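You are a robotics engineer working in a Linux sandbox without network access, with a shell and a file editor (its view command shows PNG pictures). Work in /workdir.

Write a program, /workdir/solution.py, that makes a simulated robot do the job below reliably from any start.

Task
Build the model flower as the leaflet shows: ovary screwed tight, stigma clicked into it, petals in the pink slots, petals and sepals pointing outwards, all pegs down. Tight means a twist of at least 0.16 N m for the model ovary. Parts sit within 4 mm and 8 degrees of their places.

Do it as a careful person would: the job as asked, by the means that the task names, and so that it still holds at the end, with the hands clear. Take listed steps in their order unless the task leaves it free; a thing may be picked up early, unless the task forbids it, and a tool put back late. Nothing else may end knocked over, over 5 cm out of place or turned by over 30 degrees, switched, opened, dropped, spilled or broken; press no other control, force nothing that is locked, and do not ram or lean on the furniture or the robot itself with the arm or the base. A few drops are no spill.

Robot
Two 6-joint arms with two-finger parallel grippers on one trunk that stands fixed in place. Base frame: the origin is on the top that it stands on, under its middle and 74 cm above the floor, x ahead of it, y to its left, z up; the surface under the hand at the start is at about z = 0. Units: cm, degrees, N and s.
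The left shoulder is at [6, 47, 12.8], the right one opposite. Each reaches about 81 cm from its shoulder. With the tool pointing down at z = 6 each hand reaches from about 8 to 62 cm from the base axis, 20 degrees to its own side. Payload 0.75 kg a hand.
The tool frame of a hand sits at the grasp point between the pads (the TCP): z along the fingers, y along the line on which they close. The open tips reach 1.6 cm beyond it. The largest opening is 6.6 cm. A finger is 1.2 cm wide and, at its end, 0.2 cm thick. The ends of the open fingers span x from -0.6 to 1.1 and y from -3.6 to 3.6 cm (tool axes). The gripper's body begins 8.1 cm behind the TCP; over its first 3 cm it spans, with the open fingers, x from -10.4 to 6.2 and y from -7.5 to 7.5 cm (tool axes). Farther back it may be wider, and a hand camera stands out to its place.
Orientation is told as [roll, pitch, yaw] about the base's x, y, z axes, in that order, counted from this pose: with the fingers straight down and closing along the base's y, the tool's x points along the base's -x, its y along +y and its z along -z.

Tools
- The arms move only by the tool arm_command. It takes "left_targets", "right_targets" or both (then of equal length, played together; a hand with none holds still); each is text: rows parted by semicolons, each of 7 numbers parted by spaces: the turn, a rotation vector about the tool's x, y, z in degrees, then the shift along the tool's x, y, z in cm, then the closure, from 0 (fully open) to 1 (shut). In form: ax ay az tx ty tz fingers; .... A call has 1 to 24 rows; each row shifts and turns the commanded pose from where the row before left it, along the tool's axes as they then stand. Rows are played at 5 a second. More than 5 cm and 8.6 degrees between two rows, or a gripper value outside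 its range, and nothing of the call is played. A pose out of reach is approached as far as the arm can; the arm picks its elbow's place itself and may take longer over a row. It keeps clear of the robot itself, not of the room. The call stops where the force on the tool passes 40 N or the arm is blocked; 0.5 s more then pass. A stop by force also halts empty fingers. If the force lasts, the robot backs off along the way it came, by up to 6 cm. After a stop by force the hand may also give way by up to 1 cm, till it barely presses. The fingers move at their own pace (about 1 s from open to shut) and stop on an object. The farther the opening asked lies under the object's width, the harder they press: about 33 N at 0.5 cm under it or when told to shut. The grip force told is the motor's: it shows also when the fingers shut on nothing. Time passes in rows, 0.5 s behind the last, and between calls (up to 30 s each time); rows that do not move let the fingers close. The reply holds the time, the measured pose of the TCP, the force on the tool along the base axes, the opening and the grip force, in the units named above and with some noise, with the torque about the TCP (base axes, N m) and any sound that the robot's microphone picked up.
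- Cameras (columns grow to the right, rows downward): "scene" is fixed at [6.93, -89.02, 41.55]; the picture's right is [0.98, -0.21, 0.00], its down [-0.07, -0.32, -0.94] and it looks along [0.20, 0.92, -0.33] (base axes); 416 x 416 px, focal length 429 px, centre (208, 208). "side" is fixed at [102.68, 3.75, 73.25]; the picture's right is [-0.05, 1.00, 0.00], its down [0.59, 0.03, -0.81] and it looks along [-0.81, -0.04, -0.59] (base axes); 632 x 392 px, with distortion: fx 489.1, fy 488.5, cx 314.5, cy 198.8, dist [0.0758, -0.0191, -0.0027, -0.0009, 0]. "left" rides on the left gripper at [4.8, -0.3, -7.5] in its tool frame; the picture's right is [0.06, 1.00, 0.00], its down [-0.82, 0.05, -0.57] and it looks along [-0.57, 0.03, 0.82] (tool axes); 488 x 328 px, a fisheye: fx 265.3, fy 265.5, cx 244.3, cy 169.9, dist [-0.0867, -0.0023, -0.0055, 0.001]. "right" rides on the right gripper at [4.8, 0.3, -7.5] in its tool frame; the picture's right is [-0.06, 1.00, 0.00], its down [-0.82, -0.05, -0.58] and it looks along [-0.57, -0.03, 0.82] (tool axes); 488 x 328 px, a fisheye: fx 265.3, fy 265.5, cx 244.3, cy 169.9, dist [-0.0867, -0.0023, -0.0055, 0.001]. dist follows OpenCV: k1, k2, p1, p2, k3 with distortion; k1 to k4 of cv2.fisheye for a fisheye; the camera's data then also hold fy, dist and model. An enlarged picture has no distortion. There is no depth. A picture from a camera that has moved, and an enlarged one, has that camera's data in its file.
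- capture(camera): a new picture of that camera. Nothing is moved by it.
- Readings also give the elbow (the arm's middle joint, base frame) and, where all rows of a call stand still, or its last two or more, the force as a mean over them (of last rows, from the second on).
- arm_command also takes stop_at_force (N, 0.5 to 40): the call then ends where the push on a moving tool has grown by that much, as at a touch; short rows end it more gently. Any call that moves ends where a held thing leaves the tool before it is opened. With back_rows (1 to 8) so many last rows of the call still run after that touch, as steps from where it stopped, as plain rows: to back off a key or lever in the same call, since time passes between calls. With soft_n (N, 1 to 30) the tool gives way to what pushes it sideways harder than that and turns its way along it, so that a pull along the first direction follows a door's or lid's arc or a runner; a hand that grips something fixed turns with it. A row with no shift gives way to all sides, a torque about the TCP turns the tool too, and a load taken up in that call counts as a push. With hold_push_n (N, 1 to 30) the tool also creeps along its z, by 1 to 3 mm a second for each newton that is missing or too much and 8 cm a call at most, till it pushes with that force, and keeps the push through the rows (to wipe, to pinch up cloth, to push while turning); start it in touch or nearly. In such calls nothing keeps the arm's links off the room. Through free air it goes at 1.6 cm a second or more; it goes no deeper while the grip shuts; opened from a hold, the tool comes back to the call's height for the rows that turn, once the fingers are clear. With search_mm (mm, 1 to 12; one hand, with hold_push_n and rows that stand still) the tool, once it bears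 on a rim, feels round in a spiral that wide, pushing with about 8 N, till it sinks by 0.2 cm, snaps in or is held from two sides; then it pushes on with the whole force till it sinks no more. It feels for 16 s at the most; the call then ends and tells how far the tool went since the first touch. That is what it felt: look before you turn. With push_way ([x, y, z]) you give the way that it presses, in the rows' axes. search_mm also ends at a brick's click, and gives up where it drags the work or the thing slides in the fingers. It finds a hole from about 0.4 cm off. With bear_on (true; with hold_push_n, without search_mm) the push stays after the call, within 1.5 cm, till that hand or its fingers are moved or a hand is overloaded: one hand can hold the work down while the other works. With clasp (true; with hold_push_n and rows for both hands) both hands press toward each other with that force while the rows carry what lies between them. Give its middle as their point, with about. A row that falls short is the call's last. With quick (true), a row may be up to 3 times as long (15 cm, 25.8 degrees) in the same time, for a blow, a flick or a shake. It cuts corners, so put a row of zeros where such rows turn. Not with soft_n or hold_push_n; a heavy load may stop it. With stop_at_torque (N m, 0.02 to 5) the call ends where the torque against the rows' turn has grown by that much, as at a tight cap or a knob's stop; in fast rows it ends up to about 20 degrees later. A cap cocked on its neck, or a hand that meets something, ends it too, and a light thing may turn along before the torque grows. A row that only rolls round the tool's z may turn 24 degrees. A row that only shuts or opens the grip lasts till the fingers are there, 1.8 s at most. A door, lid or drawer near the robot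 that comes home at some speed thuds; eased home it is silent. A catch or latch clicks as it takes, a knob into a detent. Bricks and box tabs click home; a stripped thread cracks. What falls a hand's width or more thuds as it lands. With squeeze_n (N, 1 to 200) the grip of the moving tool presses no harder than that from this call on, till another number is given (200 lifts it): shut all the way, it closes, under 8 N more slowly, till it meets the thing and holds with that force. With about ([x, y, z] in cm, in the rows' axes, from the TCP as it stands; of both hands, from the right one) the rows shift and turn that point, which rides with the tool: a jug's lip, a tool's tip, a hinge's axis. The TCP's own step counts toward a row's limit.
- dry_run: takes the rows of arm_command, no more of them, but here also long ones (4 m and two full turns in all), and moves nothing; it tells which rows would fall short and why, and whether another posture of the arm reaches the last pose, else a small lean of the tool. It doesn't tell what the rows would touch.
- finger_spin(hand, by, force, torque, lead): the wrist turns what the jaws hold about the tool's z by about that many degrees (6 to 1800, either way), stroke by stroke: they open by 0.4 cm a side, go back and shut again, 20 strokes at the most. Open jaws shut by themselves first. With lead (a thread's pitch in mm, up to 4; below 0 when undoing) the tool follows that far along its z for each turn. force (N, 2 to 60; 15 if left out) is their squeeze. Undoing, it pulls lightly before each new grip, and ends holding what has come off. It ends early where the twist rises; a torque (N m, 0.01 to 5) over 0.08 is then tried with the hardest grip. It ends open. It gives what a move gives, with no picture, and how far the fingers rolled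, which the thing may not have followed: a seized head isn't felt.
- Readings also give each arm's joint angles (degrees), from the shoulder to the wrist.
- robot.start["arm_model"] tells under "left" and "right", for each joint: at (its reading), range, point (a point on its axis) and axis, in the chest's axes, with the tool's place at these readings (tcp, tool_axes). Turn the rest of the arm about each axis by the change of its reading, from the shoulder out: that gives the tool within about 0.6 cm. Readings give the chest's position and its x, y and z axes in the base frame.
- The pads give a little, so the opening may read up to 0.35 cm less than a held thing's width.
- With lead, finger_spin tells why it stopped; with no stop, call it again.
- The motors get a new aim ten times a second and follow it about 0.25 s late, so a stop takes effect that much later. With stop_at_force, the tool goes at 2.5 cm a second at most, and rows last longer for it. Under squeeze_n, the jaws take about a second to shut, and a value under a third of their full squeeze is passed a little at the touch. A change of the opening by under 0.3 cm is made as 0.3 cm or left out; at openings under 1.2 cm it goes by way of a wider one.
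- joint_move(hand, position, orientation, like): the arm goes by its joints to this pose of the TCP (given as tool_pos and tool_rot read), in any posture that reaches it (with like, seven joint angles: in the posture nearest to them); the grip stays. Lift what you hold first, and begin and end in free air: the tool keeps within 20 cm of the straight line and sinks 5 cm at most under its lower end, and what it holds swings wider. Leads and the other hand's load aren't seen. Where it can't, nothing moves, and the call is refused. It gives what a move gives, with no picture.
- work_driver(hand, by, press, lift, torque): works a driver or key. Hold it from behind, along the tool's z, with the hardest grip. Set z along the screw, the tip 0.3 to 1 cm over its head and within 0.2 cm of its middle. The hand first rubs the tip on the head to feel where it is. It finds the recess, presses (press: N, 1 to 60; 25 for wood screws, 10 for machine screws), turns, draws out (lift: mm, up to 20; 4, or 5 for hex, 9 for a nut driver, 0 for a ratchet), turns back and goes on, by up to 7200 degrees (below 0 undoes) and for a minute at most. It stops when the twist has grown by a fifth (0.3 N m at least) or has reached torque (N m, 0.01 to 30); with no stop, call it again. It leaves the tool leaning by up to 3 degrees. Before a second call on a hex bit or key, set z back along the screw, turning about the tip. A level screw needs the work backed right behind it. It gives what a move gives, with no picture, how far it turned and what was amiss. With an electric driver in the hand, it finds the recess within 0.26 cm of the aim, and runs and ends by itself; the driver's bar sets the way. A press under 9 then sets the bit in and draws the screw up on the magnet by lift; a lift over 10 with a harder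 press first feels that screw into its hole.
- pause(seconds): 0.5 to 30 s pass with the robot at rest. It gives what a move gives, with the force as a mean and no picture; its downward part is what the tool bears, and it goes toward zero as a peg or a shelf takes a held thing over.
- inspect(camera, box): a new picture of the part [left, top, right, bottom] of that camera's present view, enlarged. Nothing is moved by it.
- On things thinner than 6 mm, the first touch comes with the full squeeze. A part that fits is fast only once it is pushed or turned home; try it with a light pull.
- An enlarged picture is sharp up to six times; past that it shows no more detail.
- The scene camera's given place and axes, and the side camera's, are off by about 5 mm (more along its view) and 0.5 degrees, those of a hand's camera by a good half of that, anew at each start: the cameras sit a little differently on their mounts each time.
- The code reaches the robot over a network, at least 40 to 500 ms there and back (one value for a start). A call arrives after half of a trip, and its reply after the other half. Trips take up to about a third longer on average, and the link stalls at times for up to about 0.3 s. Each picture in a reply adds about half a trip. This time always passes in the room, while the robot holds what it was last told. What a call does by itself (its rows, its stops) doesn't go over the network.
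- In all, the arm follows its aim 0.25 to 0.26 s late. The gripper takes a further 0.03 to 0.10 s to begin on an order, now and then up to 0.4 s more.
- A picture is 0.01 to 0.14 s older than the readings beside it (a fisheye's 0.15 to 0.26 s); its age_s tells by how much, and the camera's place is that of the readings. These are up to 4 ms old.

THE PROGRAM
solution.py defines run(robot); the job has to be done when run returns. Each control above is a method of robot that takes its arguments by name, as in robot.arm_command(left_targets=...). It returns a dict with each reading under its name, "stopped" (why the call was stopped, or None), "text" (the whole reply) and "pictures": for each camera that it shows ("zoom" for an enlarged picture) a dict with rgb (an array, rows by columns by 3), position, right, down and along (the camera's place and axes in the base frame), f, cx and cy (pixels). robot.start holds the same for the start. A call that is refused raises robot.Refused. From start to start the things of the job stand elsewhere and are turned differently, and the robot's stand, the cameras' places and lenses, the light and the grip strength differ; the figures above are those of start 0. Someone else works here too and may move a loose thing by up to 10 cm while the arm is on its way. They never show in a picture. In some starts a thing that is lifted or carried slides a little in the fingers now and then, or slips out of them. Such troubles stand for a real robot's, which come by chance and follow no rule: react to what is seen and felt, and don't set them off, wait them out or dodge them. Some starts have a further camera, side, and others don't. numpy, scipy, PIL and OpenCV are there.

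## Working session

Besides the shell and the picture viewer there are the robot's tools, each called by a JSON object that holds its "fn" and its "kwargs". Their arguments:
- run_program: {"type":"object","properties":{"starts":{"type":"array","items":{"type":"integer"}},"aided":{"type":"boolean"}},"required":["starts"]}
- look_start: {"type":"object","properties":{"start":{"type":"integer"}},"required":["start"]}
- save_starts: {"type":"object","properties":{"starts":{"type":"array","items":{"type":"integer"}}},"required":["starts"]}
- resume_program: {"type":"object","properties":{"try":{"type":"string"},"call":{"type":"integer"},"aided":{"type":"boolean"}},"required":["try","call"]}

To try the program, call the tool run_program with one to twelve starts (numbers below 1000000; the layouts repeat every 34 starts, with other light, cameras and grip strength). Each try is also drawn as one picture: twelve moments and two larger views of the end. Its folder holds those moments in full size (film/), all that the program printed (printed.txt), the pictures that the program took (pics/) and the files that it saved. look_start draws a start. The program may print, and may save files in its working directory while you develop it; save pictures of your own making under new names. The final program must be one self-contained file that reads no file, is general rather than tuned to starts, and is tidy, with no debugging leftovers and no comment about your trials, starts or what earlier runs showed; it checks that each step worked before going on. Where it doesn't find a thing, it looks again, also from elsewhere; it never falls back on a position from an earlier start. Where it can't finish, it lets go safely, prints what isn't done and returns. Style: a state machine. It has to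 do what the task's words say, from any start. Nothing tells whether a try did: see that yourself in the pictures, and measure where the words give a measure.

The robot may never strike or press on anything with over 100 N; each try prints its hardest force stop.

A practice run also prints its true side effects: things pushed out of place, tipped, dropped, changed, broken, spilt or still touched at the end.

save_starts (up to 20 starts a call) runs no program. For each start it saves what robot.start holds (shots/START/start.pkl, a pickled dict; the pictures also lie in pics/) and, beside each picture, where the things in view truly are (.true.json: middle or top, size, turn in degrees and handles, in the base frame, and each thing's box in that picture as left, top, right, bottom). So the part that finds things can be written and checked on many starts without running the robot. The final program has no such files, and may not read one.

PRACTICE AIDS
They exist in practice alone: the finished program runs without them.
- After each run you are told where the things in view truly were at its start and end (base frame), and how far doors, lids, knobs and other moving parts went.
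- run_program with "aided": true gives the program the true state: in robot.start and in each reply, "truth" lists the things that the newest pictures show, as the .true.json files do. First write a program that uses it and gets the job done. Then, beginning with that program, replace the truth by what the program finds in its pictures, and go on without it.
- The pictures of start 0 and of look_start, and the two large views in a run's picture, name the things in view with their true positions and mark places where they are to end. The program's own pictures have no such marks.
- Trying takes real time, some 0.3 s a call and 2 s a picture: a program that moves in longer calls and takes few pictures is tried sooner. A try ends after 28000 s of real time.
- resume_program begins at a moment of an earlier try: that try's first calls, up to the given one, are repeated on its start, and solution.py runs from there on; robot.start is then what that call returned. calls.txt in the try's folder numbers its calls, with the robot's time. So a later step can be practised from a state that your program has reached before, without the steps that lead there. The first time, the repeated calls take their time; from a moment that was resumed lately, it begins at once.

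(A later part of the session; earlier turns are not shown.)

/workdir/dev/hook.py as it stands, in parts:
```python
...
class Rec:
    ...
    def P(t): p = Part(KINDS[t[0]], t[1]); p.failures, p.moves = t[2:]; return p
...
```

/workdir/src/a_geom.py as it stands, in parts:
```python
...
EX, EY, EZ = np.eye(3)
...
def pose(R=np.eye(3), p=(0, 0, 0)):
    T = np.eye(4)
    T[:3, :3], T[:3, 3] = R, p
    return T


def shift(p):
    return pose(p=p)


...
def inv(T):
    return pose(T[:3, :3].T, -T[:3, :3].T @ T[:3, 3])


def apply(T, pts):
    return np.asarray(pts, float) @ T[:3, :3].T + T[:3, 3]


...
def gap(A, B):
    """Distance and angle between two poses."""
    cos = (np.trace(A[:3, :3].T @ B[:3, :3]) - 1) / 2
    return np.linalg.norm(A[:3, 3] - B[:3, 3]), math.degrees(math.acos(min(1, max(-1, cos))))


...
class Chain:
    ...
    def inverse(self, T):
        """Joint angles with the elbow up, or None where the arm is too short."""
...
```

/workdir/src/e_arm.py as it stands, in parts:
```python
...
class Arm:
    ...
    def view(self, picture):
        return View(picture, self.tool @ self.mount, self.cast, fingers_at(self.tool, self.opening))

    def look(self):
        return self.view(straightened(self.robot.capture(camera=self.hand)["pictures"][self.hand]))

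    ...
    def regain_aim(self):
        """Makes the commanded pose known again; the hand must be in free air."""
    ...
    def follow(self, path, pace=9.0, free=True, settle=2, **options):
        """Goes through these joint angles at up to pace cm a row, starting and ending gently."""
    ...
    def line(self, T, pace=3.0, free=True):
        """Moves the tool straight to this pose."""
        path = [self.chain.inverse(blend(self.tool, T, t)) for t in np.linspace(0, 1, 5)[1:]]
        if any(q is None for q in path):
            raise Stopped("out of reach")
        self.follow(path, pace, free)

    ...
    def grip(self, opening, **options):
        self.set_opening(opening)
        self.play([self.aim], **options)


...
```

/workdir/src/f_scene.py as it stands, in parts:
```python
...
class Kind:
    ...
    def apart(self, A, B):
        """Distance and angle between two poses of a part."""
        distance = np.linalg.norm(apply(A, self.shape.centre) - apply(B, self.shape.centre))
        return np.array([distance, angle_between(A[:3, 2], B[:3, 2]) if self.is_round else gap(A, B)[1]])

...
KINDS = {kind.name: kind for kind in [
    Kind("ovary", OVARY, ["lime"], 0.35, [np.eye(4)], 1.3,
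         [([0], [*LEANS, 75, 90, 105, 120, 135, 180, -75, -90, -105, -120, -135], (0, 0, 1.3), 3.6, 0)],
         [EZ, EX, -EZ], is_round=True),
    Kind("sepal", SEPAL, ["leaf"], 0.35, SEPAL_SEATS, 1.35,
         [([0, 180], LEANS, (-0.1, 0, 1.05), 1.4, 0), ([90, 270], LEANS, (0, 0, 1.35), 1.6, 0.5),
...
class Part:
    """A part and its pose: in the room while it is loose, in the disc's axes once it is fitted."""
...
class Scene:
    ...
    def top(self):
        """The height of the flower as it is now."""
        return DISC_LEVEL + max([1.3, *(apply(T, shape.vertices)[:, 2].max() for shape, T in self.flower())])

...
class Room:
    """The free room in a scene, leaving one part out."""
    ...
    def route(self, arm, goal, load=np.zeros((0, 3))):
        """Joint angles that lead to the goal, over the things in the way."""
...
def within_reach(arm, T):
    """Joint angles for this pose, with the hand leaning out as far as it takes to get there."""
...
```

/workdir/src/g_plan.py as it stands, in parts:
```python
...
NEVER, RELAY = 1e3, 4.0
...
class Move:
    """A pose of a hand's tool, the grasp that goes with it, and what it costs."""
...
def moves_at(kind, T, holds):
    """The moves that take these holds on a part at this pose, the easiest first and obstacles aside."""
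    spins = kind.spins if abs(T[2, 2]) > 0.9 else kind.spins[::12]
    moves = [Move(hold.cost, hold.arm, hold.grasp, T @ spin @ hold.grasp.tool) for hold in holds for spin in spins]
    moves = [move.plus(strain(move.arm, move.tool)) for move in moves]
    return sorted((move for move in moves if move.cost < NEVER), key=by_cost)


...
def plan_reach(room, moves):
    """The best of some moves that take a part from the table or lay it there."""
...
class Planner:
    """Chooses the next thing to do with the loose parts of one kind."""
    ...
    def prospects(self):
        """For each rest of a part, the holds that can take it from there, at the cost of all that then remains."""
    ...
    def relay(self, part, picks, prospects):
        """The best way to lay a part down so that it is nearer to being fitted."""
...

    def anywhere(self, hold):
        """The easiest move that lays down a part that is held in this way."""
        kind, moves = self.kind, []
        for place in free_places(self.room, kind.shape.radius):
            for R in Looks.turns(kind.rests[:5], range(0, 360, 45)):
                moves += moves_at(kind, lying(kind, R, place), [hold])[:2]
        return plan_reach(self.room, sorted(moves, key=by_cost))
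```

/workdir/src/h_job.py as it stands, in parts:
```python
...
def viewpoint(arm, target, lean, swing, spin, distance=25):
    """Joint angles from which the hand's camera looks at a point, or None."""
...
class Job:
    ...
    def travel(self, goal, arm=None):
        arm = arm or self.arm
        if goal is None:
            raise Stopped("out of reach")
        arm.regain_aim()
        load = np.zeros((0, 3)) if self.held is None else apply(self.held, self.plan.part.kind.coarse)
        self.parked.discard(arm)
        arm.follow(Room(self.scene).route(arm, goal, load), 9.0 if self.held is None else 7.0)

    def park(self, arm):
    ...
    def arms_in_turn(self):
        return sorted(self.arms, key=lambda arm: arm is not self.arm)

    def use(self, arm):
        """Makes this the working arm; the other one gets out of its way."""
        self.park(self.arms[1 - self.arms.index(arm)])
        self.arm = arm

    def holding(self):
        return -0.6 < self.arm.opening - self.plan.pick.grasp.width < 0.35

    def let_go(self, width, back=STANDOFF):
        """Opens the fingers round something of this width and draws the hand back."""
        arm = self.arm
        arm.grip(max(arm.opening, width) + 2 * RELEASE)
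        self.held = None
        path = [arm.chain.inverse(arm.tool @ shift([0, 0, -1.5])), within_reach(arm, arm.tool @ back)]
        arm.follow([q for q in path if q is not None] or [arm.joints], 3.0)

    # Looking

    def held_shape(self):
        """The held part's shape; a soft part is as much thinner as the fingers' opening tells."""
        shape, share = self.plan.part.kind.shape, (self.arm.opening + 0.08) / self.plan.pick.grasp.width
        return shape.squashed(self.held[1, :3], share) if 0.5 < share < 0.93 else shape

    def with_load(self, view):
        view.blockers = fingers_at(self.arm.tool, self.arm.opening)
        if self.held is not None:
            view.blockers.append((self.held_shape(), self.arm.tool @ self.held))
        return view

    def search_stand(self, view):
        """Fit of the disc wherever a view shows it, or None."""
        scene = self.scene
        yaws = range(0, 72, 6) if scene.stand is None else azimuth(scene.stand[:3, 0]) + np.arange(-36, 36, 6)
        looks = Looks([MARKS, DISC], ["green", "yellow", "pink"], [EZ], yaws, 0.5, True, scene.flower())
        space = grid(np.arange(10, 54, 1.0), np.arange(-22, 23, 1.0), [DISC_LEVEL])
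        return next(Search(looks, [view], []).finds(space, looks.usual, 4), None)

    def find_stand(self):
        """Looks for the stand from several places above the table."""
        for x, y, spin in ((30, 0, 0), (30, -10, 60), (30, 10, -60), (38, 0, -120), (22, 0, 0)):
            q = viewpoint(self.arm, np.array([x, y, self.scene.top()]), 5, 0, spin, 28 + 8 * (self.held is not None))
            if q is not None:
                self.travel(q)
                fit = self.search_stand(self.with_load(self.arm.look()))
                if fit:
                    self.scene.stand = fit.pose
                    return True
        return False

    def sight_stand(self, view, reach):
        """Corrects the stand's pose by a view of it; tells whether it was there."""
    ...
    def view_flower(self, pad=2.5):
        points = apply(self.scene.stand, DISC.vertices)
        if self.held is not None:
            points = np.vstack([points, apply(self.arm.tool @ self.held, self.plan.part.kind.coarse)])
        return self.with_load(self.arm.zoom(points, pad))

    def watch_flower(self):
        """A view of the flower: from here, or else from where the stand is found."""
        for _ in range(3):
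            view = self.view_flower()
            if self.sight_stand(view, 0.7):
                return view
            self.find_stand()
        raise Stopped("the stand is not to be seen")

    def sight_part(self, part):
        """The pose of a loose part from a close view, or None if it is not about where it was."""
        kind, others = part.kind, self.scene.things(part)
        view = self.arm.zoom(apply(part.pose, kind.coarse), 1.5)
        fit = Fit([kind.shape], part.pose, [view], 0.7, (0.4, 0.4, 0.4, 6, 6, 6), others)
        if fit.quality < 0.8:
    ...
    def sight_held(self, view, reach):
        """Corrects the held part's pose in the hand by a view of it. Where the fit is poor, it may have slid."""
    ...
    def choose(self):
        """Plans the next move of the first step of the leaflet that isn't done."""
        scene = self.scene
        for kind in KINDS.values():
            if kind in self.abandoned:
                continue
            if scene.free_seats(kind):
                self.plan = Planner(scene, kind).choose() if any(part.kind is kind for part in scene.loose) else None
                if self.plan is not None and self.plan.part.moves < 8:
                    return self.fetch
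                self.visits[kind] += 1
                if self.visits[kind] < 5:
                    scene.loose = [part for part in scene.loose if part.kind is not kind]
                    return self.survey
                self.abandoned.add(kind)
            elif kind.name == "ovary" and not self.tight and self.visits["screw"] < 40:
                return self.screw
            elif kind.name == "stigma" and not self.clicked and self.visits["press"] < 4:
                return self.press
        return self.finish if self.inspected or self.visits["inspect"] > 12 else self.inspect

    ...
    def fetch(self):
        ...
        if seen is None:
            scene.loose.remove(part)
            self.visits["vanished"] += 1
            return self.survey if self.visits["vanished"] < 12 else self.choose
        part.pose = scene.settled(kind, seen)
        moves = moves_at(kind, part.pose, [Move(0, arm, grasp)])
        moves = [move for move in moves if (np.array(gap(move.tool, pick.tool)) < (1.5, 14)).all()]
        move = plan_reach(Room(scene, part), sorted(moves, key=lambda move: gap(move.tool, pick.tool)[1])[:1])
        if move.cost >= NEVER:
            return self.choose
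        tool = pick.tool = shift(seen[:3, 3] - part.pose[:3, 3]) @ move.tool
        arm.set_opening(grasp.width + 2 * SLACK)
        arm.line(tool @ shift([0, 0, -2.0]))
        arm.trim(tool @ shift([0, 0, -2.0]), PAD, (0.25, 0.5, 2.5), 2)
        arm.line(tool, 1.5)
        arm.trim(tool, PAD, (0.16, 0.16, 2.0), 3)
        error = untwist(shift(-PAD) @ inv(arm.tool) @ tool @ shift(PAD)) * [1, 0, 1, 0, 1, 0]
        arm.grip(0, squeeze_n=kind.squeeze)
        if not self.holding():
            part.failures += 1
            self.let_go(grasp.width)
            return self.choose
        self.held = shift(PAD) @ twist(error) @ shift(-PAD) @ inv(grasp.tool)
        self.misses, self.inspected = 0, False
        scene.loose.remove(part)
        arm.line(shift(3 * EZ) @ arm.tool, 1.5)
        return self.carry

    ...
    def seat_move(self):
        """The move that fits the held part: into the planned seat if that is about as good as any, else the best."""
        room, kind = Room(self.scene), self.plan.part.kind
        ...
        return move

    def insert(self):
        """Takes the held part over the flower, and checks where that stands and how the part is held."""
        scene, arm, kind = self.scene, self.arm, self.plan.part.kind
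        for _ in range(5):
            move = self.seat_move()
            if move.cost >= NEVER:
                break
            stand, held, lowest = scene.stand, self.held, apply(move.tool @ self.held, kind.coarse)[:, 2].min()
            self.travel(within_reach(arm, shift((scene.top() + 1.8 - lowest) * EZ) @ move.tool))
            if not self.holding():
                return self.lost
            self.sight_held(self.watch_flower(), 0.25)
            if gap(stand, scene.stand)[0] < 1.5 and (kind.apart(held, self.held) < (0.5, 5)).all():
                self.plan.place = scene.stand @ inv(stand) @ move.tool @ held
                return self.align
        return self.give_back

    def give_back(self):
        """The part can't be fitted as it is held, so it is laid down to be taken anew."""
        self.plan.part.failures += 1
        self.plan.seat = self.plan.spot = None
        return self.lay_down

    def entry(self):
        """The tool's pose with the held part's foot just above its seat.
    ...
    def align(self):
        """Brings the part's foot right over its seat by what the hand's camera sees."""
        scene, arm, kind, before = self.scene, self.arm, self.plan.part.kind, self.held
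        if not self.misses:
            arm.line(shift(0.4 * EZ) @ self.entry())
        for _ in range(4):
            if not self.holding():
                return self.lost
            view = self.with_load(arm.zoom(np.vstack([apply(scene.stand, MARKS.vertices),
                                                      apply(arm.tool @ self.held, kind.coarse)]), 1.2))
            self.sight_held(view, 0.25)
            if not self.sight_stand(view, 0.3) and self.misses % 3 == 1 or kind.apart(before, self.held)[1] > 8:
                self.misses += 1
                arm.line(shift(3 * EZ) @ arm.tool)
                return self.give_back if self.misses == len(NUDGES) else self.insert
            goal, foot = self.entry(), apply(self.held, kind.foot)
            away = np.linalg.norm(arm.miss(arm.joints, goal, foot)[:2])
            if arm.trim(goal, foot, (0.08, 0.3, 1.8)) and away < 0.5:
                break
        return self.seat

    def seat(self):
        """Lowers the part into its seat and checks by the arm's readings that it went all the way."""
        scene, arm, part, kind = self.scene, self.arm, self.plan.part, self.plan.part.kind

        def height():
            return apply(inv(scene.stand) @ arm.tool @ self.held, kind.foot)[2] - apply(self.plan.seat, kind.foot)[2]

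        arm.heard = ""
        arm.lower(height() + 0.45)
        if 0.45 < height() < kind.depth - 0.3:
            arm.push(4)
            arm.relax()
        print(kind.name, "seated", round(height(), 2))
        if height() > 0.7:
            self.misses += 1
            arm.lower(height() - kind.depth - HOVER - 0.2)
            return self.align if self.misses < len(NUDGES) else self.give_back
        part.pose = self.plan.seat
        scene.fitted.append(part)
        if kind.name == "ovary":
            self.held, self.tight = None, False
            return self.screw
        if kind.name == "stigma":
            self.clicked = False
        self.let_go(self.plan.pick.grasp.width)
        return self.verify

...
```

```bash
cd /workdir && cat src/d_vision.py; cat dev/hook.py dev/e7.py dev/build.sh dev/lg.sh
```

```text
# ---------------------------------------------------------------- pictures

def step(x, width):
    return 0.5 + 0.5 * np.tanh(x / width)


MAT_CHROMA = np.array([-0.19, -0.08])
TINTS = {
    "green": lambda u, v, light: step(-0.48 - 0.6 * u - v, 0.06) * step(-0.17 + 0.2 * v - u, 0.03),
    "leaf": lambda u, v, light: step(-0.48 - 0.6 * u - v, 0.06) * step(-0.02 + 0.1 * v - u, 0.04),
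    "lime": lambda u, v, light: step(-0.36 - v, 0.06) * step(u + 0.18 - 0.2 * v, 0.03) * step(0.02 - u, 0.04),
    "pink": lambda u, v, light: step(u - 0.17, 0.05) * step(v + 0.12 - 0.15 * u, 0.04),
    "orange": lambda u, v, light: step(u - 0.45, 0.05) * step(-0.38 - v, 0.06),
    "yellow": lambda u, v, light: step(-0.68 - v, 0.08) * step(u + 0.02, 0.04) * step(0.48 - u, 0.05),
    "cream": lambda u, v, light: step(u + 0.08, 0.03) * step(0.14 - u, 0.03) * step(v + 0.28, 0.05),
    "wood": lambda u, v, light: step(u - 0.08, 0.04) * step(0.48 - u, 0.05) * step(-0.15 - v, 0.04)
    * step(v + 0.65, 0.06),
    "paper": lambda u, v, light: step(u + 0.11, 0.02) * step(0.1 - u, 0.03) * step(v + 0.14, 0.03)
    * step(light - 62, 6),
    "dark": lambda u, v, light: step(u + 0.14, 0.03) * step(0.16 - u, 0.04) * step(v + 0.16, 0.04)
    * step(85 - light, 10),
}


def chroma(rgb):
    logs = np.log(rgb + 6)
    return logs[..., 0] - logs[..., 1], logs[..., 2] - logs[..., 1]


def lens_matrix(picture):
    return np.array([[picture["f"], 0, picture["cx"] - 0.5], [0, picture["fy"], picture["cy"] - 0.5], [0, 0, 1]])


def straightened(picture, f=340, width=900, height=560):
    """A fisheye picture as a pinhole camera would have taken it."""
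    pinhole = dict(f=f, fy=f, cx=width / 2, cy=height / 2)
    maps = cv2.fisheye.initUndistortRectifyMap(lens_matrix(picture), np.array(picture["dist"]), np.eye(3),
                                               lens_matrix(pinhole), (width, height), cv2.CV_32FC1)
    return dict(pinhole, rgb=cv2.remap(picture["rgb"], *maps, cv2.INTER_CUBIC))


def sample(image, px):
    return cv2.remap(image, np.ascontiguousarray(px, np.float32), None, cv2.INTER_LINEAR)


class View:
    """A pinhole picture, the place of its camera, and the fingers that stand in its way."""

    def __init__(self, picture, place, cast, blockers=()):
        self.f, self.middle = picture["f"], np.array([picture["cx"], picture["cy"]]) - 0.5
        self.place, self.cast, self.blockers = place, cast, list(blockers)
        self.image = cv2.GaussianBlur(picture["rgb"].astype(np.float32), (0, 0), 0.9)
        self.size = np.array(self.image.shape[1::-1])
        self.masks = {}

    def tint(self, name):
        if name not in self.masks:
            u, v = chroma(self.image)
            self.masks[name] = TINTS[name](u - self.cast[0], v - self.cast[1], self.image[..., 1]).astype(np.float32)
        return self.masks[name]

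    def mat_cast(self):
        """How far the commonest colour on the table, which is the mat's, lies from its usual one."""
        px = self.project(grid(np.arange(4, 46, 0.7), np.arange(-52, 52, 0.7), [0]).reshape(-1, 3))
        cols, rows = px[self.inside(px)].astype(int).T
        colours = self.image[rows, cols][~self.silhouette(self.blockers, 10)[rows, cols]]
        casts = np.column_stack(chroma(colours[colours.sum(1) > 60])) - MAT_CHROMA
        casts = casts[np.linalg.norm(casts, axis=1) < 0.36]
        if len(casts) < 100:
            return self.cast
        tree = cKDTree(casts)
        peak = casts[tree.query_ball_point(casts, 0.04, return_length=True).argmax()]
        return np.median(casts[tree.query_ball_point(peak, 0.08)], axis=0)

    def pixels(self, local):
        return self.middle + self.f * local[..., :2] / np.maximum(local[..., 2:], 0.3)

    def project(self, pts):
        return self.pixels(apply(inv(self.place), pts))

    def scale(self, point):
        """Pixels to a centimetre at this point."""
        return self.f / max(3.0, apply(inv(self.place), point)[2])

    def inside(self, px, margin=2):
        return ((px >= margin) & (px < self.size - 1 - margin)).all(-1)

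    def triangles(self, things):
        """Pixels and depths of the corners of the faces that the posed shapes turn to the camera."""
        found = [np.zeros((0, 3, 3))]
        for shape, T in things:
            local = inv(self.place) @ T
            corners = apply(local, shape.vertices)[shape.faces[shape.facing(inv(local)[:3, 3])]]
            found.append(corners[corners[..., 2].min(1) > 0.3])
        corners = np.vstack(found)
        return self.pixels(corners), corners[..., 2]

    def silhouette(self, things, grow=0):
        mask = np.zeros(self.image.shape[:2], np.uint8)
        for corners in np.round(self.triangles(things)[0] * 8).astype(np.int32):
            cv2.fillConvexPoly(mask, corners, 1, shift=3)
        return cv2.dilate(mask, np.ones((2 * grow + 1, 2 * grow + 1), np.uint8)) > 0


def nearest_face(px, corners, depths):
    """Depth of the nearest of the triangles at each pixel, or a large number."""
    close = ((corners.max(1) > px.min(0, initial=1e9)) & (corners.min(1) < px.max(0, initial=-1e9))).all(1)
    a, b, c = corners[close].transpose(1, 0, 2)
    depths = depths[close]
    area = (b - a)[:, 0] * (c - a)[:, 1] - (b - a)[:, 1] * (c - a)[:, 0]
    area = np.where(np.abs(area) < 1e-6, 1e-6, area)
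    dx, dy = px[:, :1] - a[:, 0], px[:, 1:] - a[:, 1]
    s = (dx * (c - a)[:, 1] - dy * (c - a)[:, 0]) / area
    t = (dy * (b - a)[:, 0] - dx * (b - a)[:, 1]) / area
    near = (1 - s - t) / depths[:, 0] + s / depths[:, 1] + t / depths[:, 2]
    return 1 / np.where((s >= 0) & (t >= 0) & (s + t <= 1), near, 1e-3).max(1, initial=1e-3)


class Outline:
    """Points on the visible edges of a shape, with their outward directions in the picture."""

    def __init__(self, view, shape, T, hiding, count=160, creases=False):
        local = inv(view.place) @ T
        px = view.pixels(apply(local, shape.vertices))
        front = shape.facing(inv(local)[:3, 3])[shape.edge_faces]
        rim = front[:, 0] != front[:, 1]
        chosen = np.flatnonzero(rim | (creases & shape.crease & front.all(1)))
        if not len(chosen):
            chosen = np.arange(len(shape.edges))
        a, b = shape.edges[chosen].T
        lengths = np.minimum(np.linalg.norm(px[b] - px[a], axis=1), 600) + 1e-6
        ends = np.cumsum(lengths)
        at = (np.arange(count) + 0.5) * ends[-1] / count
        k = np.searchsorted(ends, at)
        part, edge, a, b = 1 - (ends[k] - at) / lengths[k], chosen[k], a[k], b[k]
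        points = shape.vertices[a] + part[:, None] * (shape.vertices[b] - shape.vertices[a])
        seen = apply(local, points)
        spots = view.pixels(seen)
        normals = unit(px[b] - px[a])[:, ::-1] * [1, -1]
        apex = px[shape.edge_apex[edge, np.where(front[edge, 0], 0, 1)]]
        normals *= np.where(((apex - px[a]) * normals).sum(1) > 0, -1, 1)[:, None]
        behind = nearest_face(spots + normals * np.where(rim[edge], 1.5, 0)[:, None], *view.triangles([(shape, T)]))
        outer = behind > 500
        keep = outer | (behind > seen[:, 2] + np.where(rim[edge], 0.25, -0.03))
        self.whole = outer.sum()
        keep &= view.inside(spots, 4) & (seen[:, 2] > 2)
        margin = normals * (1.5 + 0.06 * view.f / np.maximum(seen[:, 2:], 2))
        for side in (margin, -margin):
            keep[keep] = nearest_face((spots + side)[keep], *hiding) > seen[keep, 2] - 0.3
        self.points, self.spots, self.normals, self.outer = points[keep], spots[keep], normals[keep], outer[keep]
        self.tints = np.array(shape.tints)[shape.edge_loft[edge[keep]]]


def find_edges(view, spots, normals, tints, reach, outer=True):
    """Offset along each normal to the likeliest border of the tint, and how clear that border is (0 to 1)."""
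    half = int(reach) + 4
    along = np.arange(-half, half + 1)
    lines = spots[:, None] + along[None, :, None] * normals[:, None]
    colours = sample(view.image, lines)
    own = np.zeros(lines.shape[:2], np.float32)
    for name in set(tints):
        own[tints == name] = sample(view.tint(name), lines[tints == name])
    slope = np.linalg.norm(colours[:, 2:] - colours[:, :-2], axis=2)
    contrast = slope / (colours[:, 1:-1].mean(2) + 25)
    here, before, after = slope[:, 3:-3], slope[:, 2:-4], slope[:, 4:-2]
    inner, outside = np.maximum(own[:, 1:-7], own[:, 2:-6]), np.minimum(own[:, 7:-1], own[:, 6:-2])
    apart = np.where(np.reshape(outer, (-1, 1)), 1 - 0.6 * outside, 0.6)
    clear = np.tanh(np.maximum(contrast[:, 3:-3] - 0.025, 0) / 0.13) * inner * apart
    clear *= (here >= before) & (here > after)
    best = (clear * np.exp(-0.5 * (along[4:-4] / max(reach * 0.75, 1.5)) ** 2)).argmax(1)
    rows = np.arange(len(spots))
    bend = np.minimum(before - 2 * here + after, -1e-3)[rows, best]
    return along[4:-4][best] + np.clip(0.5 * (before - after)[rows, best] / bend, -0.5, 0.5), clear[rows, best]


def edge_jacobian(view, T, points, normals):
    """Change of each point's pixel along its normal with a small twist of the thing, in the thing's axes."""
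    local = inv(view.place) @ T
    seen = apply(local, points)
    grad = np.column_stack([normals, -(normals * seen[:, :2]).sum(1) / seen[:, 2]]) * (view.f / seen[:, 2:])
    grad = grad @ local[:3, :3]
    return np.hstack([grad, np.cross(points, grad) * math.pi / 180])


class Fit:
    """The pose of a rigid group of shapes that best suits the edges in some views.

    reach: how far off the guess may be, in cm. doubt: the guess's spread along and about the axes of the pivot.
    others: posed shapes that may hide this one. riders: the like, but carried by it and posed in its axes.
    play: how far the views may disagree with each other, in cm.
    The result has the share of the outline that is visible (seen) and the share of that on edges (quality).
    """

    def __init__(self, shapes, guess, views, reach, doubt=(1, 1, 1, 20, 20, 20), others=(), riders=(), play=0.0,
                 pivot=np.eye(4), steps=9):
        self.shapes, self.views, self.pose, self.riders, self.pivot = shapes, views, guess, riders, pivot
        self.hiding = [view.triangles([*others, *view.blockers]) for view in views]
        self.slips = np.zeros((len(views), 2))
        prior = np.diag(1 / np.concatenate([doubt, np.full(self.slips.size, play + 1e-4)]) ** 2)
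        for k in range(steps):
            H, g = self.measure(reach * (0.04 / reach) ** (max(0, k - 1) / (steps - 2)))
            state = np.concatenate([untwist(inv(guess @ pivot) @ self.pose @ pivot), self.slips.ravel()])
            change = np.linalg.solve(H + prior, g - prior @ state)
            self.pose = self.pose @ pivot @ twist(change[:6]) @ inv(pivot)
            self.slips += change[6:].reshape(-1, 2)
        self.measure(0.04)

    def measure(self, reach):
        """Normal equations from the edges within reach of the outline."""
        size = 6 + self.slips.size
        H, g, hits, visible, whole = np.zeros((size, size)), np.zeros(size), 0, 0, 0
        riders = [(shape, self.pose @ T) for shape, T in self.riders]
        hiding = [[np.vstack(pair) for pair in zip(fixed, view.triangles(riders))]
                  for fixed, view in zip(self.hiding, self.views)]
        for (i, view), shape in itertools.product(enumerate(self.views), self.shapes):
            scale = view.scale(apply(self.pose, shape.centre))
            pixels = max(2.0, reach * scale)
            outline = Outline(view, shape, self.pose, hiding[i], creases=reach < 0.15)
            whole += outline.whole
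            if len(outline.spots) < 4:
                continue
            spots = outline.spots + self.slips[i] * scale
            offsets, clear = find_edges(view, spots, outline.normals, outline.tints, pixels, outline.outer)
            J = np.zeros((len(spots), size))
            J[:, :6] = edge_jacobian(view, self.pose @ self.pivot, apply(inv(self.pivot), outline.points),
                                     outline.normals)
            J[:, 6 + 2 * i:8 + 2 * i] = outline.normals * scale
            weights = 0.4 * clear / (max(0.7, pixels / 3) ** 2 + offsets ** 2)
            H += J.T @ (J * weights[:, None])
            g += J.T @ (weights * offsets)
            hits += (outline.outer & (clear > 0.08) & (np.abs(offsets) < 1 + 0.02 * scale)).sum()
            visible += outline.outer.sum()
        self.quality, self.seen = hits / max(visible, 20), visible / max(whole, 1)
        return H, g


class Looks:
    """What a kind of thing looks like, and the ways in which it usually lies.

    tints: the first is the one to look for. ups: directions of the thing that may point up.
    grain: the step of the search in cm. level: the thing stands level at a known height, and may carry riders.
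    """

    def __init__(self, shapes, tints, ups, yaws, grain, level=False, riders=()):
        self.shapes, self.grain, self.level, self.riders, self.patches = shapes, grain, level, riders, {}
        pieces = [*((shape, np.eye(4)) for shape in shapes), *riders]
        for tint in tints:
            points, normals = [], []
            for shape, T in pieces:
                if tint in shape.tints:
                    spots, faces = shape.surface(150 // len(tints) * (3 if level and shape in shapes else 1), tint)
                    kept = shape.normals[faces, 2] > (0.8 if level else -2)
                    points.append(apply(T, spots[kept]))
                    normals.append(shape.normals[faces[kept]] @ T[:3, :3].T)
            self.patches[tint] = np.vstack(points), np.vstack(normals)
        points = self.patches[tints[0]][0]
        self.anchor = points.mean(0)
        self.size = np.linalg.norm(points - self.anchor, axis=1).mean()
        self.usual = self.turns(ups, yaws)

    @staticmethod
    def turns(ups, yaws):
        return np.array([rot_z(yaw) @ frame(up, EX + 0.01 * EY)[:3, :3].T for up in ups for yaw in yaws])


class Search:
    """Finds things of one kind that the views show and that are not among the known posed shapes."""

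    def __init__(self, looks, views, known):
        self.looks, self.views, self.known = looks, views, list(known)
        self.evidence = []
        for view in views:
            free = ~view.silhouette(view.blockers, 4) & (view.image.sum(2) > 10)
            self.evidence.append({tint: (2 * view.tint(tint) - 1) * free for tint in looks.patches})
        backdrops = (BOARD,) if "leaf" in looks.patches else (BOARD, DISC, FOOT)
        self.explain([(shape, T) for shape, T in known if shape not in backdrops])

    def explain(self, things):
        for view, maps in zip(self.views, self.evidence):
            covered = view.silhouette(things, 2)
            for values in maps.values():
                values[covered] = 0

    def finds(self, space, turns, tries=12):
        """Yields a fit for each find; space is a grid of the points where the thing may be."""
        space = space.reshape(len(space), -1, 3)
        spots = [view.project(space) for view in self.views]
        untried = np.ones(space.shape[:2], np.float32)
        for _ in range(tries):
            votes = 0
            for view, maps, px in zip(self.views, self.evidence, spots):
                blur = min(0.3 * self.looks.size, 0.6) * view.scale(space.mean((0, 1)))
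                vote = sample(cv2.GaussianBlur(next(iter(maps.values())), (0, 0), blur), px)
                votes = votes + np.minimum(vote, 1.5 * vote)
            votes *= untried
            if votes.max() < min(1.0, 0.3 * len(self.views)):
                return
            likely = space[votes > 0.35 * votes.max()]
            seed = peak = space[np.unravel_index(votes.argmax(), votes.shape)]
            for _ in range(6):
                seed = likely[np.linalg.norm(likely - seed, axis=1) < 1.5 * self.looks.size].mean(0)
            fit = self.fit_at(seed, turns)
            untried[np.linalg.norm(space - peak, axis=2) < 0.7 * self.looks.size] = 0
            if fit.quality > 0.62:
                things = [(shape, fit.pose) for shape in self.looks.shapes]
                self.known += things
                self.explain(things)
                yield fit

    def guesses(self, seed, turns):
        """Poses near the seed that cover most of the thing's tints, the best first."""
        looks = self.looks
        steps = np.arange(-4, 5) * looks.grain
        offsets = grid(steps, steps, [0] if looks.level else steps).reshape(-1, 3)
        places = seed + offsets[np.linalg.norm(offsets, axis=1) < 4.3 * looks.grain]
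        scores = np.zeros((len(turns), len(places)))
        for view, maps in zip(self.views, self.evidence):
            centres = view.project(places).astype(np.float32)[:, None]
            toward = unit(view.place[:3, 3] - seed)
            for tint, (points, normals) in looks.patches.items():
                values = cv2.GaussianBlur(maps[tint], (0, 0), 0.3 * looks.grain * view.scale(seed))
                for k, R in enumerate(turns):
                    areas = normals @ (toward @ R)
                    spots = view.project(seed + (points - looks.anchor)[areas > 0] @ R.T) - view.project(seed)
                    scores[k] += sample(values, centres + spots.astype(np.float32)) @ areas[areas > 0]
        return [pose(turns[k], places[scores[k].argmax()] - turns[k] @ looks.anchor)
                for k in np.argsort(-scores.max(1))]

    def fit_at(self, seed, turns, count=8):
        views = [view for view in self.views if view.inside(view.project(seed), 8)]
        doubt = (2, 2, 1, 4, 4, 10) if self.looks.level else (1, 1, 1, 20, 20, 20)
        fits, starts = [], []
        for guess in self.guesses(seed, turns):
            if all(gap(guess, other)[1] > 22 for other in starts):
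                starts.append(guess)
                fits.append(Fit(self.looks.shapes, guess, views, 1.5 * self.looks.grain, doubt, self.known,
                                self.looks.riders, 0.25 if len(views) > 1 else 0))
                if len(fits) == count or fits[-1].quality > 0.9:
                    break
        return max(fits, key=lambda fit: fit.quality)


def find_leaflet(views):
    """Pose of the middle of the leaflet's foot, where mat and paper meet; None if it is not seen."""
    corner, cell = np.array([30, -50, 0]), 0.25
    ground = corner + cell * grid(np.arange(180), np.arange(400), [0])[:, :, 0]
    paper = 0
    for view in views:
        free = ~view.silhouette(view.blockers, 8) & (view.image.sum(2) > 10)
        paper = paper + sample((2 * view.tint("paper") - 1) * free, view.project(ground))
    places = grid(np.arange(42, 62, 0.5), np.arange(-18, 19, 1.5), [0]).reshape(-1, 3)
    probes = grid([0.6, -0.6], np.arange(-20, 21, 2), [0]).reshape(2, -1, 3)
    options = []
    for yaw in range(-20, 21, 2):
        beyond, before = (sample(np.clip(paper, -1, 1), ((places[:, None] + row - corner) / cell)[..., 1::-1])
                          for row in probes @ rot_z(yaw).T)
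        scores = (beyond - before).mean(1)
        options.append((scores.max(), pose(rot_z(yaw), places[scores.argmax()])))
    score, foot = max(options, key=lambda option: option[0])
    return foot if score > 0.8 else None


# ---- development hook (not part of the final program)
import glob, pickle as _pickle, time as _time, base64 as _b64, traceback as _tb
np.set_printoptions(precision=2, suppress=True, linewidth=170)
_log = open('log.txt', 'w')
def L(*a):
    print(f"[{_R.n} {_R.t:.0f}]", *[round(float(x), 2) if isinstance(x, (float, np.floating)) else x for x in a], file=_log, flush=True)
class Rec:
    def __init__(s, robot):
        global _R; _R = s
        s._r = robot; s.start = robot.start; s.Refused = robot.Refused; s.truth = robot.start.get('truth')
        s._f = open('calls.pkl', 'wb'); _pickle.dump(robot.start, s._f); s.t = 0; s.n = 0; s.npic = 0
    def __getattr__(s, name):
        def call(**kw):
            s.n += 1
            try: o = getattr(s._r, name)(**kw)
            except s.Refused as e:
                _pickle.dump((name, kw, str(e)), s._f); s._f.flush(); raise
            _pickle.dump((name, kw, o), s._f); s._f.flush(); s.t = o.get('t', s.t); s.truth = o.get('truth', s.truth)
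            s.npic += name in ('capture', 'inspect')
            txt = o.get('text', '')
            for line in txt.splitlines():
                if 'sound' in line.lower() or 'heard' in line.lower(): L('SOUND', line)
            if o.get('stopped'): L('STOPPED', o['stopped'])
            return o
        return call
def _overlay(v, things, others=(), text=''):
    im = np.clip(v.image, 0, 255).astype(np.uint8)[..., ::-1].copy(); hid = v.triangles([*others, *v.blockers])
    for S, T in things:
        o = Outline(v, S, T, hid, 240, True)
        if len(o.spots) < 3: continue
        d, c = find_edges(v, o.spots, o.normals, o.tints, 2, o.outer)
        for s, cc, ou in zip(o.spots, c, o.outer):
            cv2.circle(im, tuple(np.round(s * 4).astype(int).tolist()), 3, ((255, 255, 255) if cc > .08 else (0, 0, 255)) if ou else (255, 200, 0), -1, cv2.LINE_AA, 2)
    cv2.putText(im, text, (4, 16), 0, .5, (0, 255, 255)); return im
_last = {}
_Fit_init = Fit.__init__
def _fit_init(s, shapes, guess, views, reach, doubt=(1, 1, 1, 20, 20, 20), others=(), riders=(), *a, **k):
    _Fit_init(s, shapes, guess, views, reach, doubt, others, riders, *a, **k); _last['fits'] = _last.get('fits', [])[-12:] + [(s, guess, others, list(views[0].blockers) if views else [])]
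Fit.__init__ = _fit_init
def _sight(name):
    f = getattr(Job, name)
    def g(s, *a, **k):
        _last['fits'] = []; o = f(s, *a, **k)
        if _last['fits']:
            fit, guess, others, blockers = max(_last['fits'], key=lambda x: x[0].quality); v = fit.views[0]
            L('   ', name, *([a[0].kind.name, o] if name == 'sight_fitted' else []), 'pic', _R.npic, f'q {fit.quality:.2f} seen {fit.seen:.2f} n{len(_last["fits"])}', untwist(inv(_last['fits'][0][1] @ fit.pivot) @ fit.pose @ fit.pivot))
            keep = v.blockers; v.blockers = blockers
            cv2.imwrite(f'o{_R.npic:03d}_{name[6:]}{len(glob.glob("o%03d_%s*" % (_R.npic, name[6:]))) or ""}.jpg', _overlay(v, [(S, fit.pose) for S in fit.shapes], [*others, *((S, fit.pose @ T) for S, T in fit.riders)], f'{_R.npic} {name} {fit.quality:.2f}')); v.blockers = keep
        return o
    setattr(Job, name, g)
for _n in dir(Job):
    if _n.startswith('sight_'): _sight(_n)
_trim = Arm.trim
def _trim2(s, T, point, bounds, *a, **k):
    n = _R.n; e = s.miss(s.joints, T, point); o = _trim(s, T, point, bounds, *a, **k)
    L('    trim', _R.n - n, o, e, '->', s.miss(s.joints, T, point)); return o
Arm.trim = _trim2
def _gname(g): return f"{azimuth(g.tool[:3,1])-90:.0f}/{angle_between(g.tool[:3,2],-EZ):.0f}"
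def _dump(job):
    K = lambda p: (p.kind.name, p.pose, p.failures, p.moves)
    d = dict(arms={a.hand: {k: v for k, v in a.__dict__.items() if k not in ('robot', 'reply', 'lens')} for a in job.arms}, lens={a.hand: {k: (v if k != 'rgb' else v.shape) for k, v in a.lens.items()} for a in job.arms},
             scene=(job.scene.stand, job.scene.leaflet, job.scene.boards, [K(p) for p in job.scene.loose], [K(p) for p in job.scene.fitted]),
             job={k: v for k, v in job.__dict__.items() if k not in ('robot', 'arms', 'scene', 'arm', 'parked', 'plan', 'visits', 'abandoned')}, arm=job.arm.hand, parked=[a.hand for a in job.parked], n=_R.n)
    for a in d['arms'].values(): a['chain'] = dict(a['chain'].__dict__)
    p = job.plan
    d['plan'] = p and (K(p.part), p.pick.arm.hand, p.part.kind.grasps.index(p.pick.grasp), p.pick.tool, None if p.seat is None else [s is p.seat for s in p.part.kind.seats].index(True), p.spot, p.place)
    return d
def _load(robot, d):
    job = Job.__new__(Job); job.robot = robot; job.arms = []; job.__dict__.update(misses=0, tight=True, clicked=False, inspected=False, drags=[.09])
    for h in HANDS:
        a = Arm.__new__(Arm); a.heard = ''; a.reply = robot.start; a.__dict__.update(d['arms'][h]); c = Chain.__new__(Chain); c.__dict__.update(a.chain); a.chain = c
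        a.robot = robot; a.lens = dict(d['lens'][h]); a.lens['rgb'] = np.zeros(a.lens['rgb'], np.uint8); job.arms.append(a)
    def P(t): p = Part(KINDS[t[0]], t[1]); p.failures, p.moves = t[2:]; return p
    A = {a.hand: a for a in job.arms}; sc = job.scene = Scene(job.arms); sc.stand, sc.leaflet, sc.boards = d['scene'][:3]; sc.loose = [P(t) for t in d['scene'][3]]; sc.fitted = [P(t) for t in d['scene'][4]]
    job.__dict__.update(d['job']); job.arm = A[d['arm']]; job.parked = {A[h] for h in d['parked']}; job.visits = collections.Counter(); job.abandoned = set(); job.plan = None
    if d['plan']:
        t, h, g, tool, seat, spot = d['plan'][:6]; part = next((p for p in sc.loose + sc.fitted if p.kind.name == t[0] and np.allclose(p.pose, t[1])), None) or P(t)
        job.plan = Plan(0, part, Move(0, A[h], part.kind.grasps[g], tool), None if seat is None else part.kind.seats[seat], spot); job.plan.place = d['plan'][6] if len(d['plan']) > 6 else tool @ (np.eye(4) if job.held is None else job.held)
    return job
def STOP(job, state): return False
def drive(job, state):
    sf = open('states.pkl', 'wb')
    while state is not None and not STOP(job, state):
        name = state.__name__; _pickle.dump((name, _dump(job)), sf); sf.flush(); t0 = _time.process_time()
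        L(name.upper(), *([job.plan.part.kind.name, job.plan.part.centre.round(1), job.plan.part.pose[2, :3].round(1), job.plan.pick.arm.hand, _gname(job.plan.pick.grasp), job.plan.cost, 'RELAY' if job.plan.seat is None else ''] if name == 'fetch' else []))
        state = job.step(state)
        if name in ('inspect', 'finish'): L('  fitted', collections.Counter(p.kind.name for p in job.scene.fitted), 'loose', [(p.kind.name, p.centre.round(1)) for p in job.scene.loose])
        if _time.process_time() - t0 > 4: L('  cpu', _time.process_time() - t0)
        if name == 'calibrate': L('  cal', job.scene.stand is not None and untwist(job.scene.stand), *[a.offsets for a in job.arms])
        if name == 'survey': L('  missing', {k.name: job.scene.missing(k) for k in KINDS.values() if job.scene.missing(k)}, 'boards', len(job.scene.boards), 'leaflet', job.scene.leaflet is not None)
        if name == 'fetch': L('    opening', job.arm.opening)
    _pickle.dump((state and state.__name__, _dump(job)), sf); sf.flush(); L('END')
    return state
_print = print
def print(*a, **k):
    if 'file' not in k:
        _print(f"[{_R.n} {_R.t:.0f}]", *a, file=_log, flush=True)
        if str(a[0]).startswith(('not done', 'the flower')): _print(*a)
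    else: _print(*a, **k)
RESUME = None
def run(robot):
    robot = Rec(robot)
    try:
        if RESUME is None: job = Job(robot); state = job.calibrate
        else:
            name, d = _pickle.loads(_b64.b64decode(RESUME)); job = _load(robot, d); state = getattr(job, name)
        AFTER(job, drive(job, state))
    except Exception:
        L(_tb.format_exc()); raise
    finally: _print('t', _R.t, 'calls', _R.n, 'pics', _R.npic)
def AFTER(job, state): pass
def STOP(job,state): return _R.t>1500
#!/bin/bash
# build.sh            -> final program;  build.sh dev/x.py -> with hook and snippet
cd /workdir
if [ -n "$1" ]; then cat src/*.py dev/hook.py "$@" > solution.py; else cat src/*.py > solution.py; fi
python3 -c "import ast;ast.parse(open('solution.py').read())" && wc -l solution.py
#!/bin/bash
# compact log: one line per part
grep -v "trim\|sight_\|opening\|twist\|push \[" /workdir/runs/$1/log.txt | awk '{ if ($3 ~ /^(CHOOSE|CARRY|INSERT|ALIGN|SEAT|VERIFY|SCREW|LAY_DOWN)$/) printf "%s ", substr($3,1,2); else if ($3=="FETCH"||$3 ~ /^[A-Z_]+$/) printf "\n%s ", $0; else { $1="";$2=""; printf "{%s} ", $0 } } END {print ""}' | cut -c1-${2:-330}
```

```bash
cd /workdir && python3 - <<'EOF'
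import re
p='src/h_job.py'; s=open(p).read()
def rep(a,b,n=1):
    global s
    assert s.count(a)==n,(a,s.count(a)); s=s.replace(a,b)

rep('''        arm.regain_aim()
        load = np.zeros((0, 3)) if self.held is None else apply(self.held, self.plan.part.kind.coarse)
        self.parked.discard(arm)
        arm.follow(Room(self.scene).route(arm, goal, load), 9.0 if self.held is None else 7.0)
''','''        arm.regain_aim()
        load = apply(self.held, self.plan.part.kind.coarse) if self.is_loaded(arm) else np.zeros((0, 3))
        self.parked.discard(arm)
        arm.follow(Room(self.scene).route(arm, goal, load), 7.0 if self.is_loaded(arm) else 9.0)
''')
rep('''    def holding(self):
''','''    def is_loaded(self, arm):
        return self.held is not None and arm is self.plan.pick.arm

    def holding(self):
''')
rep('''        if self.held is not None:
            view.blockers.append((self.held_shape(), self.arm.tool @ self.held))
''','''        if self.is_loaded(self.arm):
            view.blockers.append((self.held_shape(), self.arm.tool @ self.held))
''')
rep('''        """Looks for the stand from several places above the table."""
        for x, y, spin in ((30, 0, 0), (30, -10, 60), (30, 10, -60), (38, 0, -120), (22, 0, 0)):
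            q = viewpoint(self.arm, np.array([x, y, self.scene.top()]), 5, 0, spin, 28 + 8 * (self.held is not None))
            if q is not None:
                self.travel(q)
                fit = self.search_stand(self.with_load(self.arm.look()))
''','''        """Looks for the stand from several places above the table, with an empty hand."""
        self.use(next(arm for arm in self.arms_in_turn() if not self.is_loaded(arm)))
        for x, y, spin in ((30, 0, 0), (30, -10, 60), (30, 10, -60), (38, 0, -120), (22, 0, 0)):
            q = viewpoint(self.arm, np.array([x, y, self.scene.top()]), 5, 0, spin, 28)
            if q is not None:
                self.travel(q)
                fit = self.search_stand(self.arm.look())
''')
rep('''        if self.held is not None:
            points = np.vstack([points, apply(self.arm.tool @ self.held, self.plan.part.kind.coarse)])
''','''        if self.is_loaded(self.arm):
            points = np.vstack([points, apply(self.arm.tool @ self.held, self.plan.part.kind.coarse)])
''')
rep('''                self.abandoned.add(kind)
''','''                self.abandoned |= {kind, KINDS["stigma"]} if kind.name == "ovary" else {kind}
''')
rep('''        tool = pick.tool = shift(seen[:3, 3] - part.pose[:3, 3]) @ move.tool
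''','''        tool = pick.tool = shift(seen[:3, 3] - part.pose[:3, 3]) @ move.tool
        part.failures.append(pick)  # until the part is in hand
''')
rep('''            part.failures += 1
            self.let_go(grasp.width)
            return self.choose
''','''            self.let_go(grasp.width)
            return self.choose
        part.failures.pop()
''')
rep('''        if move.cost >= NEVER:
            move = Planner(scene, kind).anywhere(hold)
''','''        if move.cost >= NEVER:
            planner = Planner(scene, kind)
            spot = planner.relay(part, [hold], planner.prospects()).spot
            move = move if spot is None else plan_reach(room, moves_at(kind, spot, [hold]))
''')
rep('''        scene, arm, kind = self.scene, self.arm, self.plan.part.kind
        for _ in range(5):
            move = self.seat_move()
''','''        scene, arm, kind = self.scene, self.plan.pick.arm, self.plan.part.kind
        for _ in range(5):
            self.use(arm)
            move = self.seat_move()
''')
rep('''            self.sight_held(self.watch_flower(), 0.25)
            if gap(stand, scene.stand)[0] < 1.5 and (kind.apart(held, self.held) < (0.5, 5)).all():
                self.plan.place = scene.stand @ inv(stand) @ move.tool @ held
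                return self.align
        return self.give_back
''','''            view = self.view_flower()
            if self.sight_stand(view, 0.7):
                self.sight_held(view, 0.25)
                if gap(stand, scene.stand)[0] < 1.5 and (kind.apart(held, self.held) < (0.5, 5)).all():
                    self.plan.place = scene.stand @ inv(stand) @ move.tool @ held
                    return self.align
            elif not self.find_stand() or gap(stand, scene.stand)[0] < 0.5:
                break
        self.use(arm)
        return self.give_back
''')
rep('''        self.plan.part.failures += 1
''','''        self.plan.part.failures.append(self.plan.pick)
''')
rep('''        if not self.misses:
            arm.line(shift(0.4 * EZ) @ self.entry())
''','''        if gap(arm.tool, self.entry())[0] > 1:
            arm.line(shift(0.4 * EZ) @ self.entry())
''')
rep('''        if kind.name == "ovary":
            self.held, self.tight = None, False
            return self.screw
        if kind.name == "stigma":
            self.clicked = False
''','''        self.tight &= kind.name != "ovary"
        self.clicked &= kind.name != "stigma"
''')
rep('''        arm = self.arm
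        if self.held is None:
            arm.grip(arm.opening + 1.2)
        arm.regain_aim()
        q = within_reach(arm, shift(4 * EZ) @ arm.tool)
        if q is not None:
            arm.follow([q], 2.0, free=False)
        if not self.calibrated:
            return self.calibrate
        if self.held is None:
            return self.choose
        self.misses += 1
''','''        arm = min(self.arms_in_turn(), key=lambda arm: arm.sure)
        start = arm.tool
        if not self.is_loaded(arm):
            arm.grip(arm.opening + 1.2)
            start = start @ shift([0, 0, -1.5])
        path = [arm.chain.inverse(start), within_reach(arm, shift(4 * EZ) @ start)]
        arm.follow([q for q in path if q is not None] or [arm.joints], 2.0, free=False)
        if not self.calibrated:
            return self.calibrate
        if self.held is None:
            return self.choose
        self.use(self.plan.pick.arm)
        self.misses += 1
''')
open(p,'w').write(s)

p='src/g_plan.py'; s=open(p).read()
i=s.index('\n    def anywhere(')
s=s[:i]
open(p,'w').write(s)

p='dev/hook.py'; s=open(p).read()
rep("K = lambda p: (p.kind.name, p.pose, p.failures, p.moves)","K = lambda p: (p.kind.name, p.pose, [(f.arm.hand, p.kind.grasps.index(f.grasp)) for f in p.failures], p.moves)")
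rep("    def P(t): p = Part(KINDS[t[0]], t[1]); p.failures, p.moves = t[2:]; return p","    def P(t): p = Part(KINDS[t[0]], t[1]); p.moves = t[3]; p.failures = [Move(0, A[h], p.kind.grasps[g]) for h, g in (t[2] or [])] if not isinstance(t[2], int) else []; return p")
open(p,'w').write(s)
EOF
tail -c 300 src/g_plan.py; cat dev/t19.py; cat dev/st.py | head -30
```

```text
_reach(room, lay)
            if move.cost < NEVER:
                pick = next(pick for pick in picks if (pick.arm, pick.grasp) == (move.arm, move.grasp))
                best = min(best, Plan(RELAY + move.cost + plan_reach(room, take).cost, part, pick, spot=spot), key=by_cost)
        return best
from common import *
from multiprocessing import Pool
SC=pickle.load(open('dev/scenes2.pkl','rb'))
def gname(g): return f"{azimuth(g.tool[:3,1])-90:.0f}/{-math.degrees(math.atan2(np.cross(g.tool[:3,1],EZ)@g.tool[:3,2],-g.tool[2,2])):.0f}"
def make(k):
    P,L,boards,loose,st=SC[k]
    arms=[Arm(Still(st),h) for h in HANDS]; sc=Scene(arms); sc.stand,sc.leaflet,sc.boards=P,L,boards
    sc.loose=[Part(KINDS[n],sc.settled(KINDS[n],T)) for n,T in loose]; return sc
def dry(k):
    sc=make(k); t0=time.time(); out=f"{k} {[round(np.linalg.norm((sc.stand[:3,3]-a.chain.shoulder)[:2])) for a in sc.arms]}"
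    for K in KINDS.values():
        line=[]
        if only and K.name not in only:
            for p,seat in zip([p for p in sc.loose if p.kind is K],K.seats): sc.loose.remove(p); sc.fitted.append(Part(K,seat))
            continue
        for it in range(14):
            if not any(p.kind is K for p in sc.loose): break
            pl=Planner(sc,K).choose()
            if pl is None:
                line.append('NONE'+str([(p.centre.round(0),p.pose[2,:3].round(1)) for p in sc.loose if p.kind is K]).replace('array',''))
                for p,seat in zip([p for p in sc.loose if p.kind is K],sc.free_seats(K)): sc.loose.remove(p); sc.fitted.append(Part(K,seat))
                break
            if pl.cost>lim or pl.spot is not None: line.append(f"{pl.pick.arm.hand[0]}{gname(pl.pick.grasp)}:{pl.cost:.1f}{'' if pl.spot is None else 'R'}")
            if pl.spot is None: sc.loose.remove(pl.part); sc.fitted.append(Part(K,pl.seat))
            else: pl.part.pose=pl.spot
        if line: out+=' | '+K.name[:3]+' '+' '.join(line)
    return out+f' ({time.time()-t0:.0f}s)'
only=[a for a in sys.argv[1:] if a in KINDS]; lim=0 if len(only)==1 else 2.5
if __name__=='__main__':
    for o in Pool(2).imap(dry,[int(a) for a in sys.argv[1:] if a.isdigit()] or sorted(SC)): print(o,flush=True)
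from common import *
def states(run):
    f=open(f'/workdir/runs/{run}/states.pkl','rb'); S=[]
    while True:
        try: S.append(pickle.load(f))
        except EOFError: return S
```

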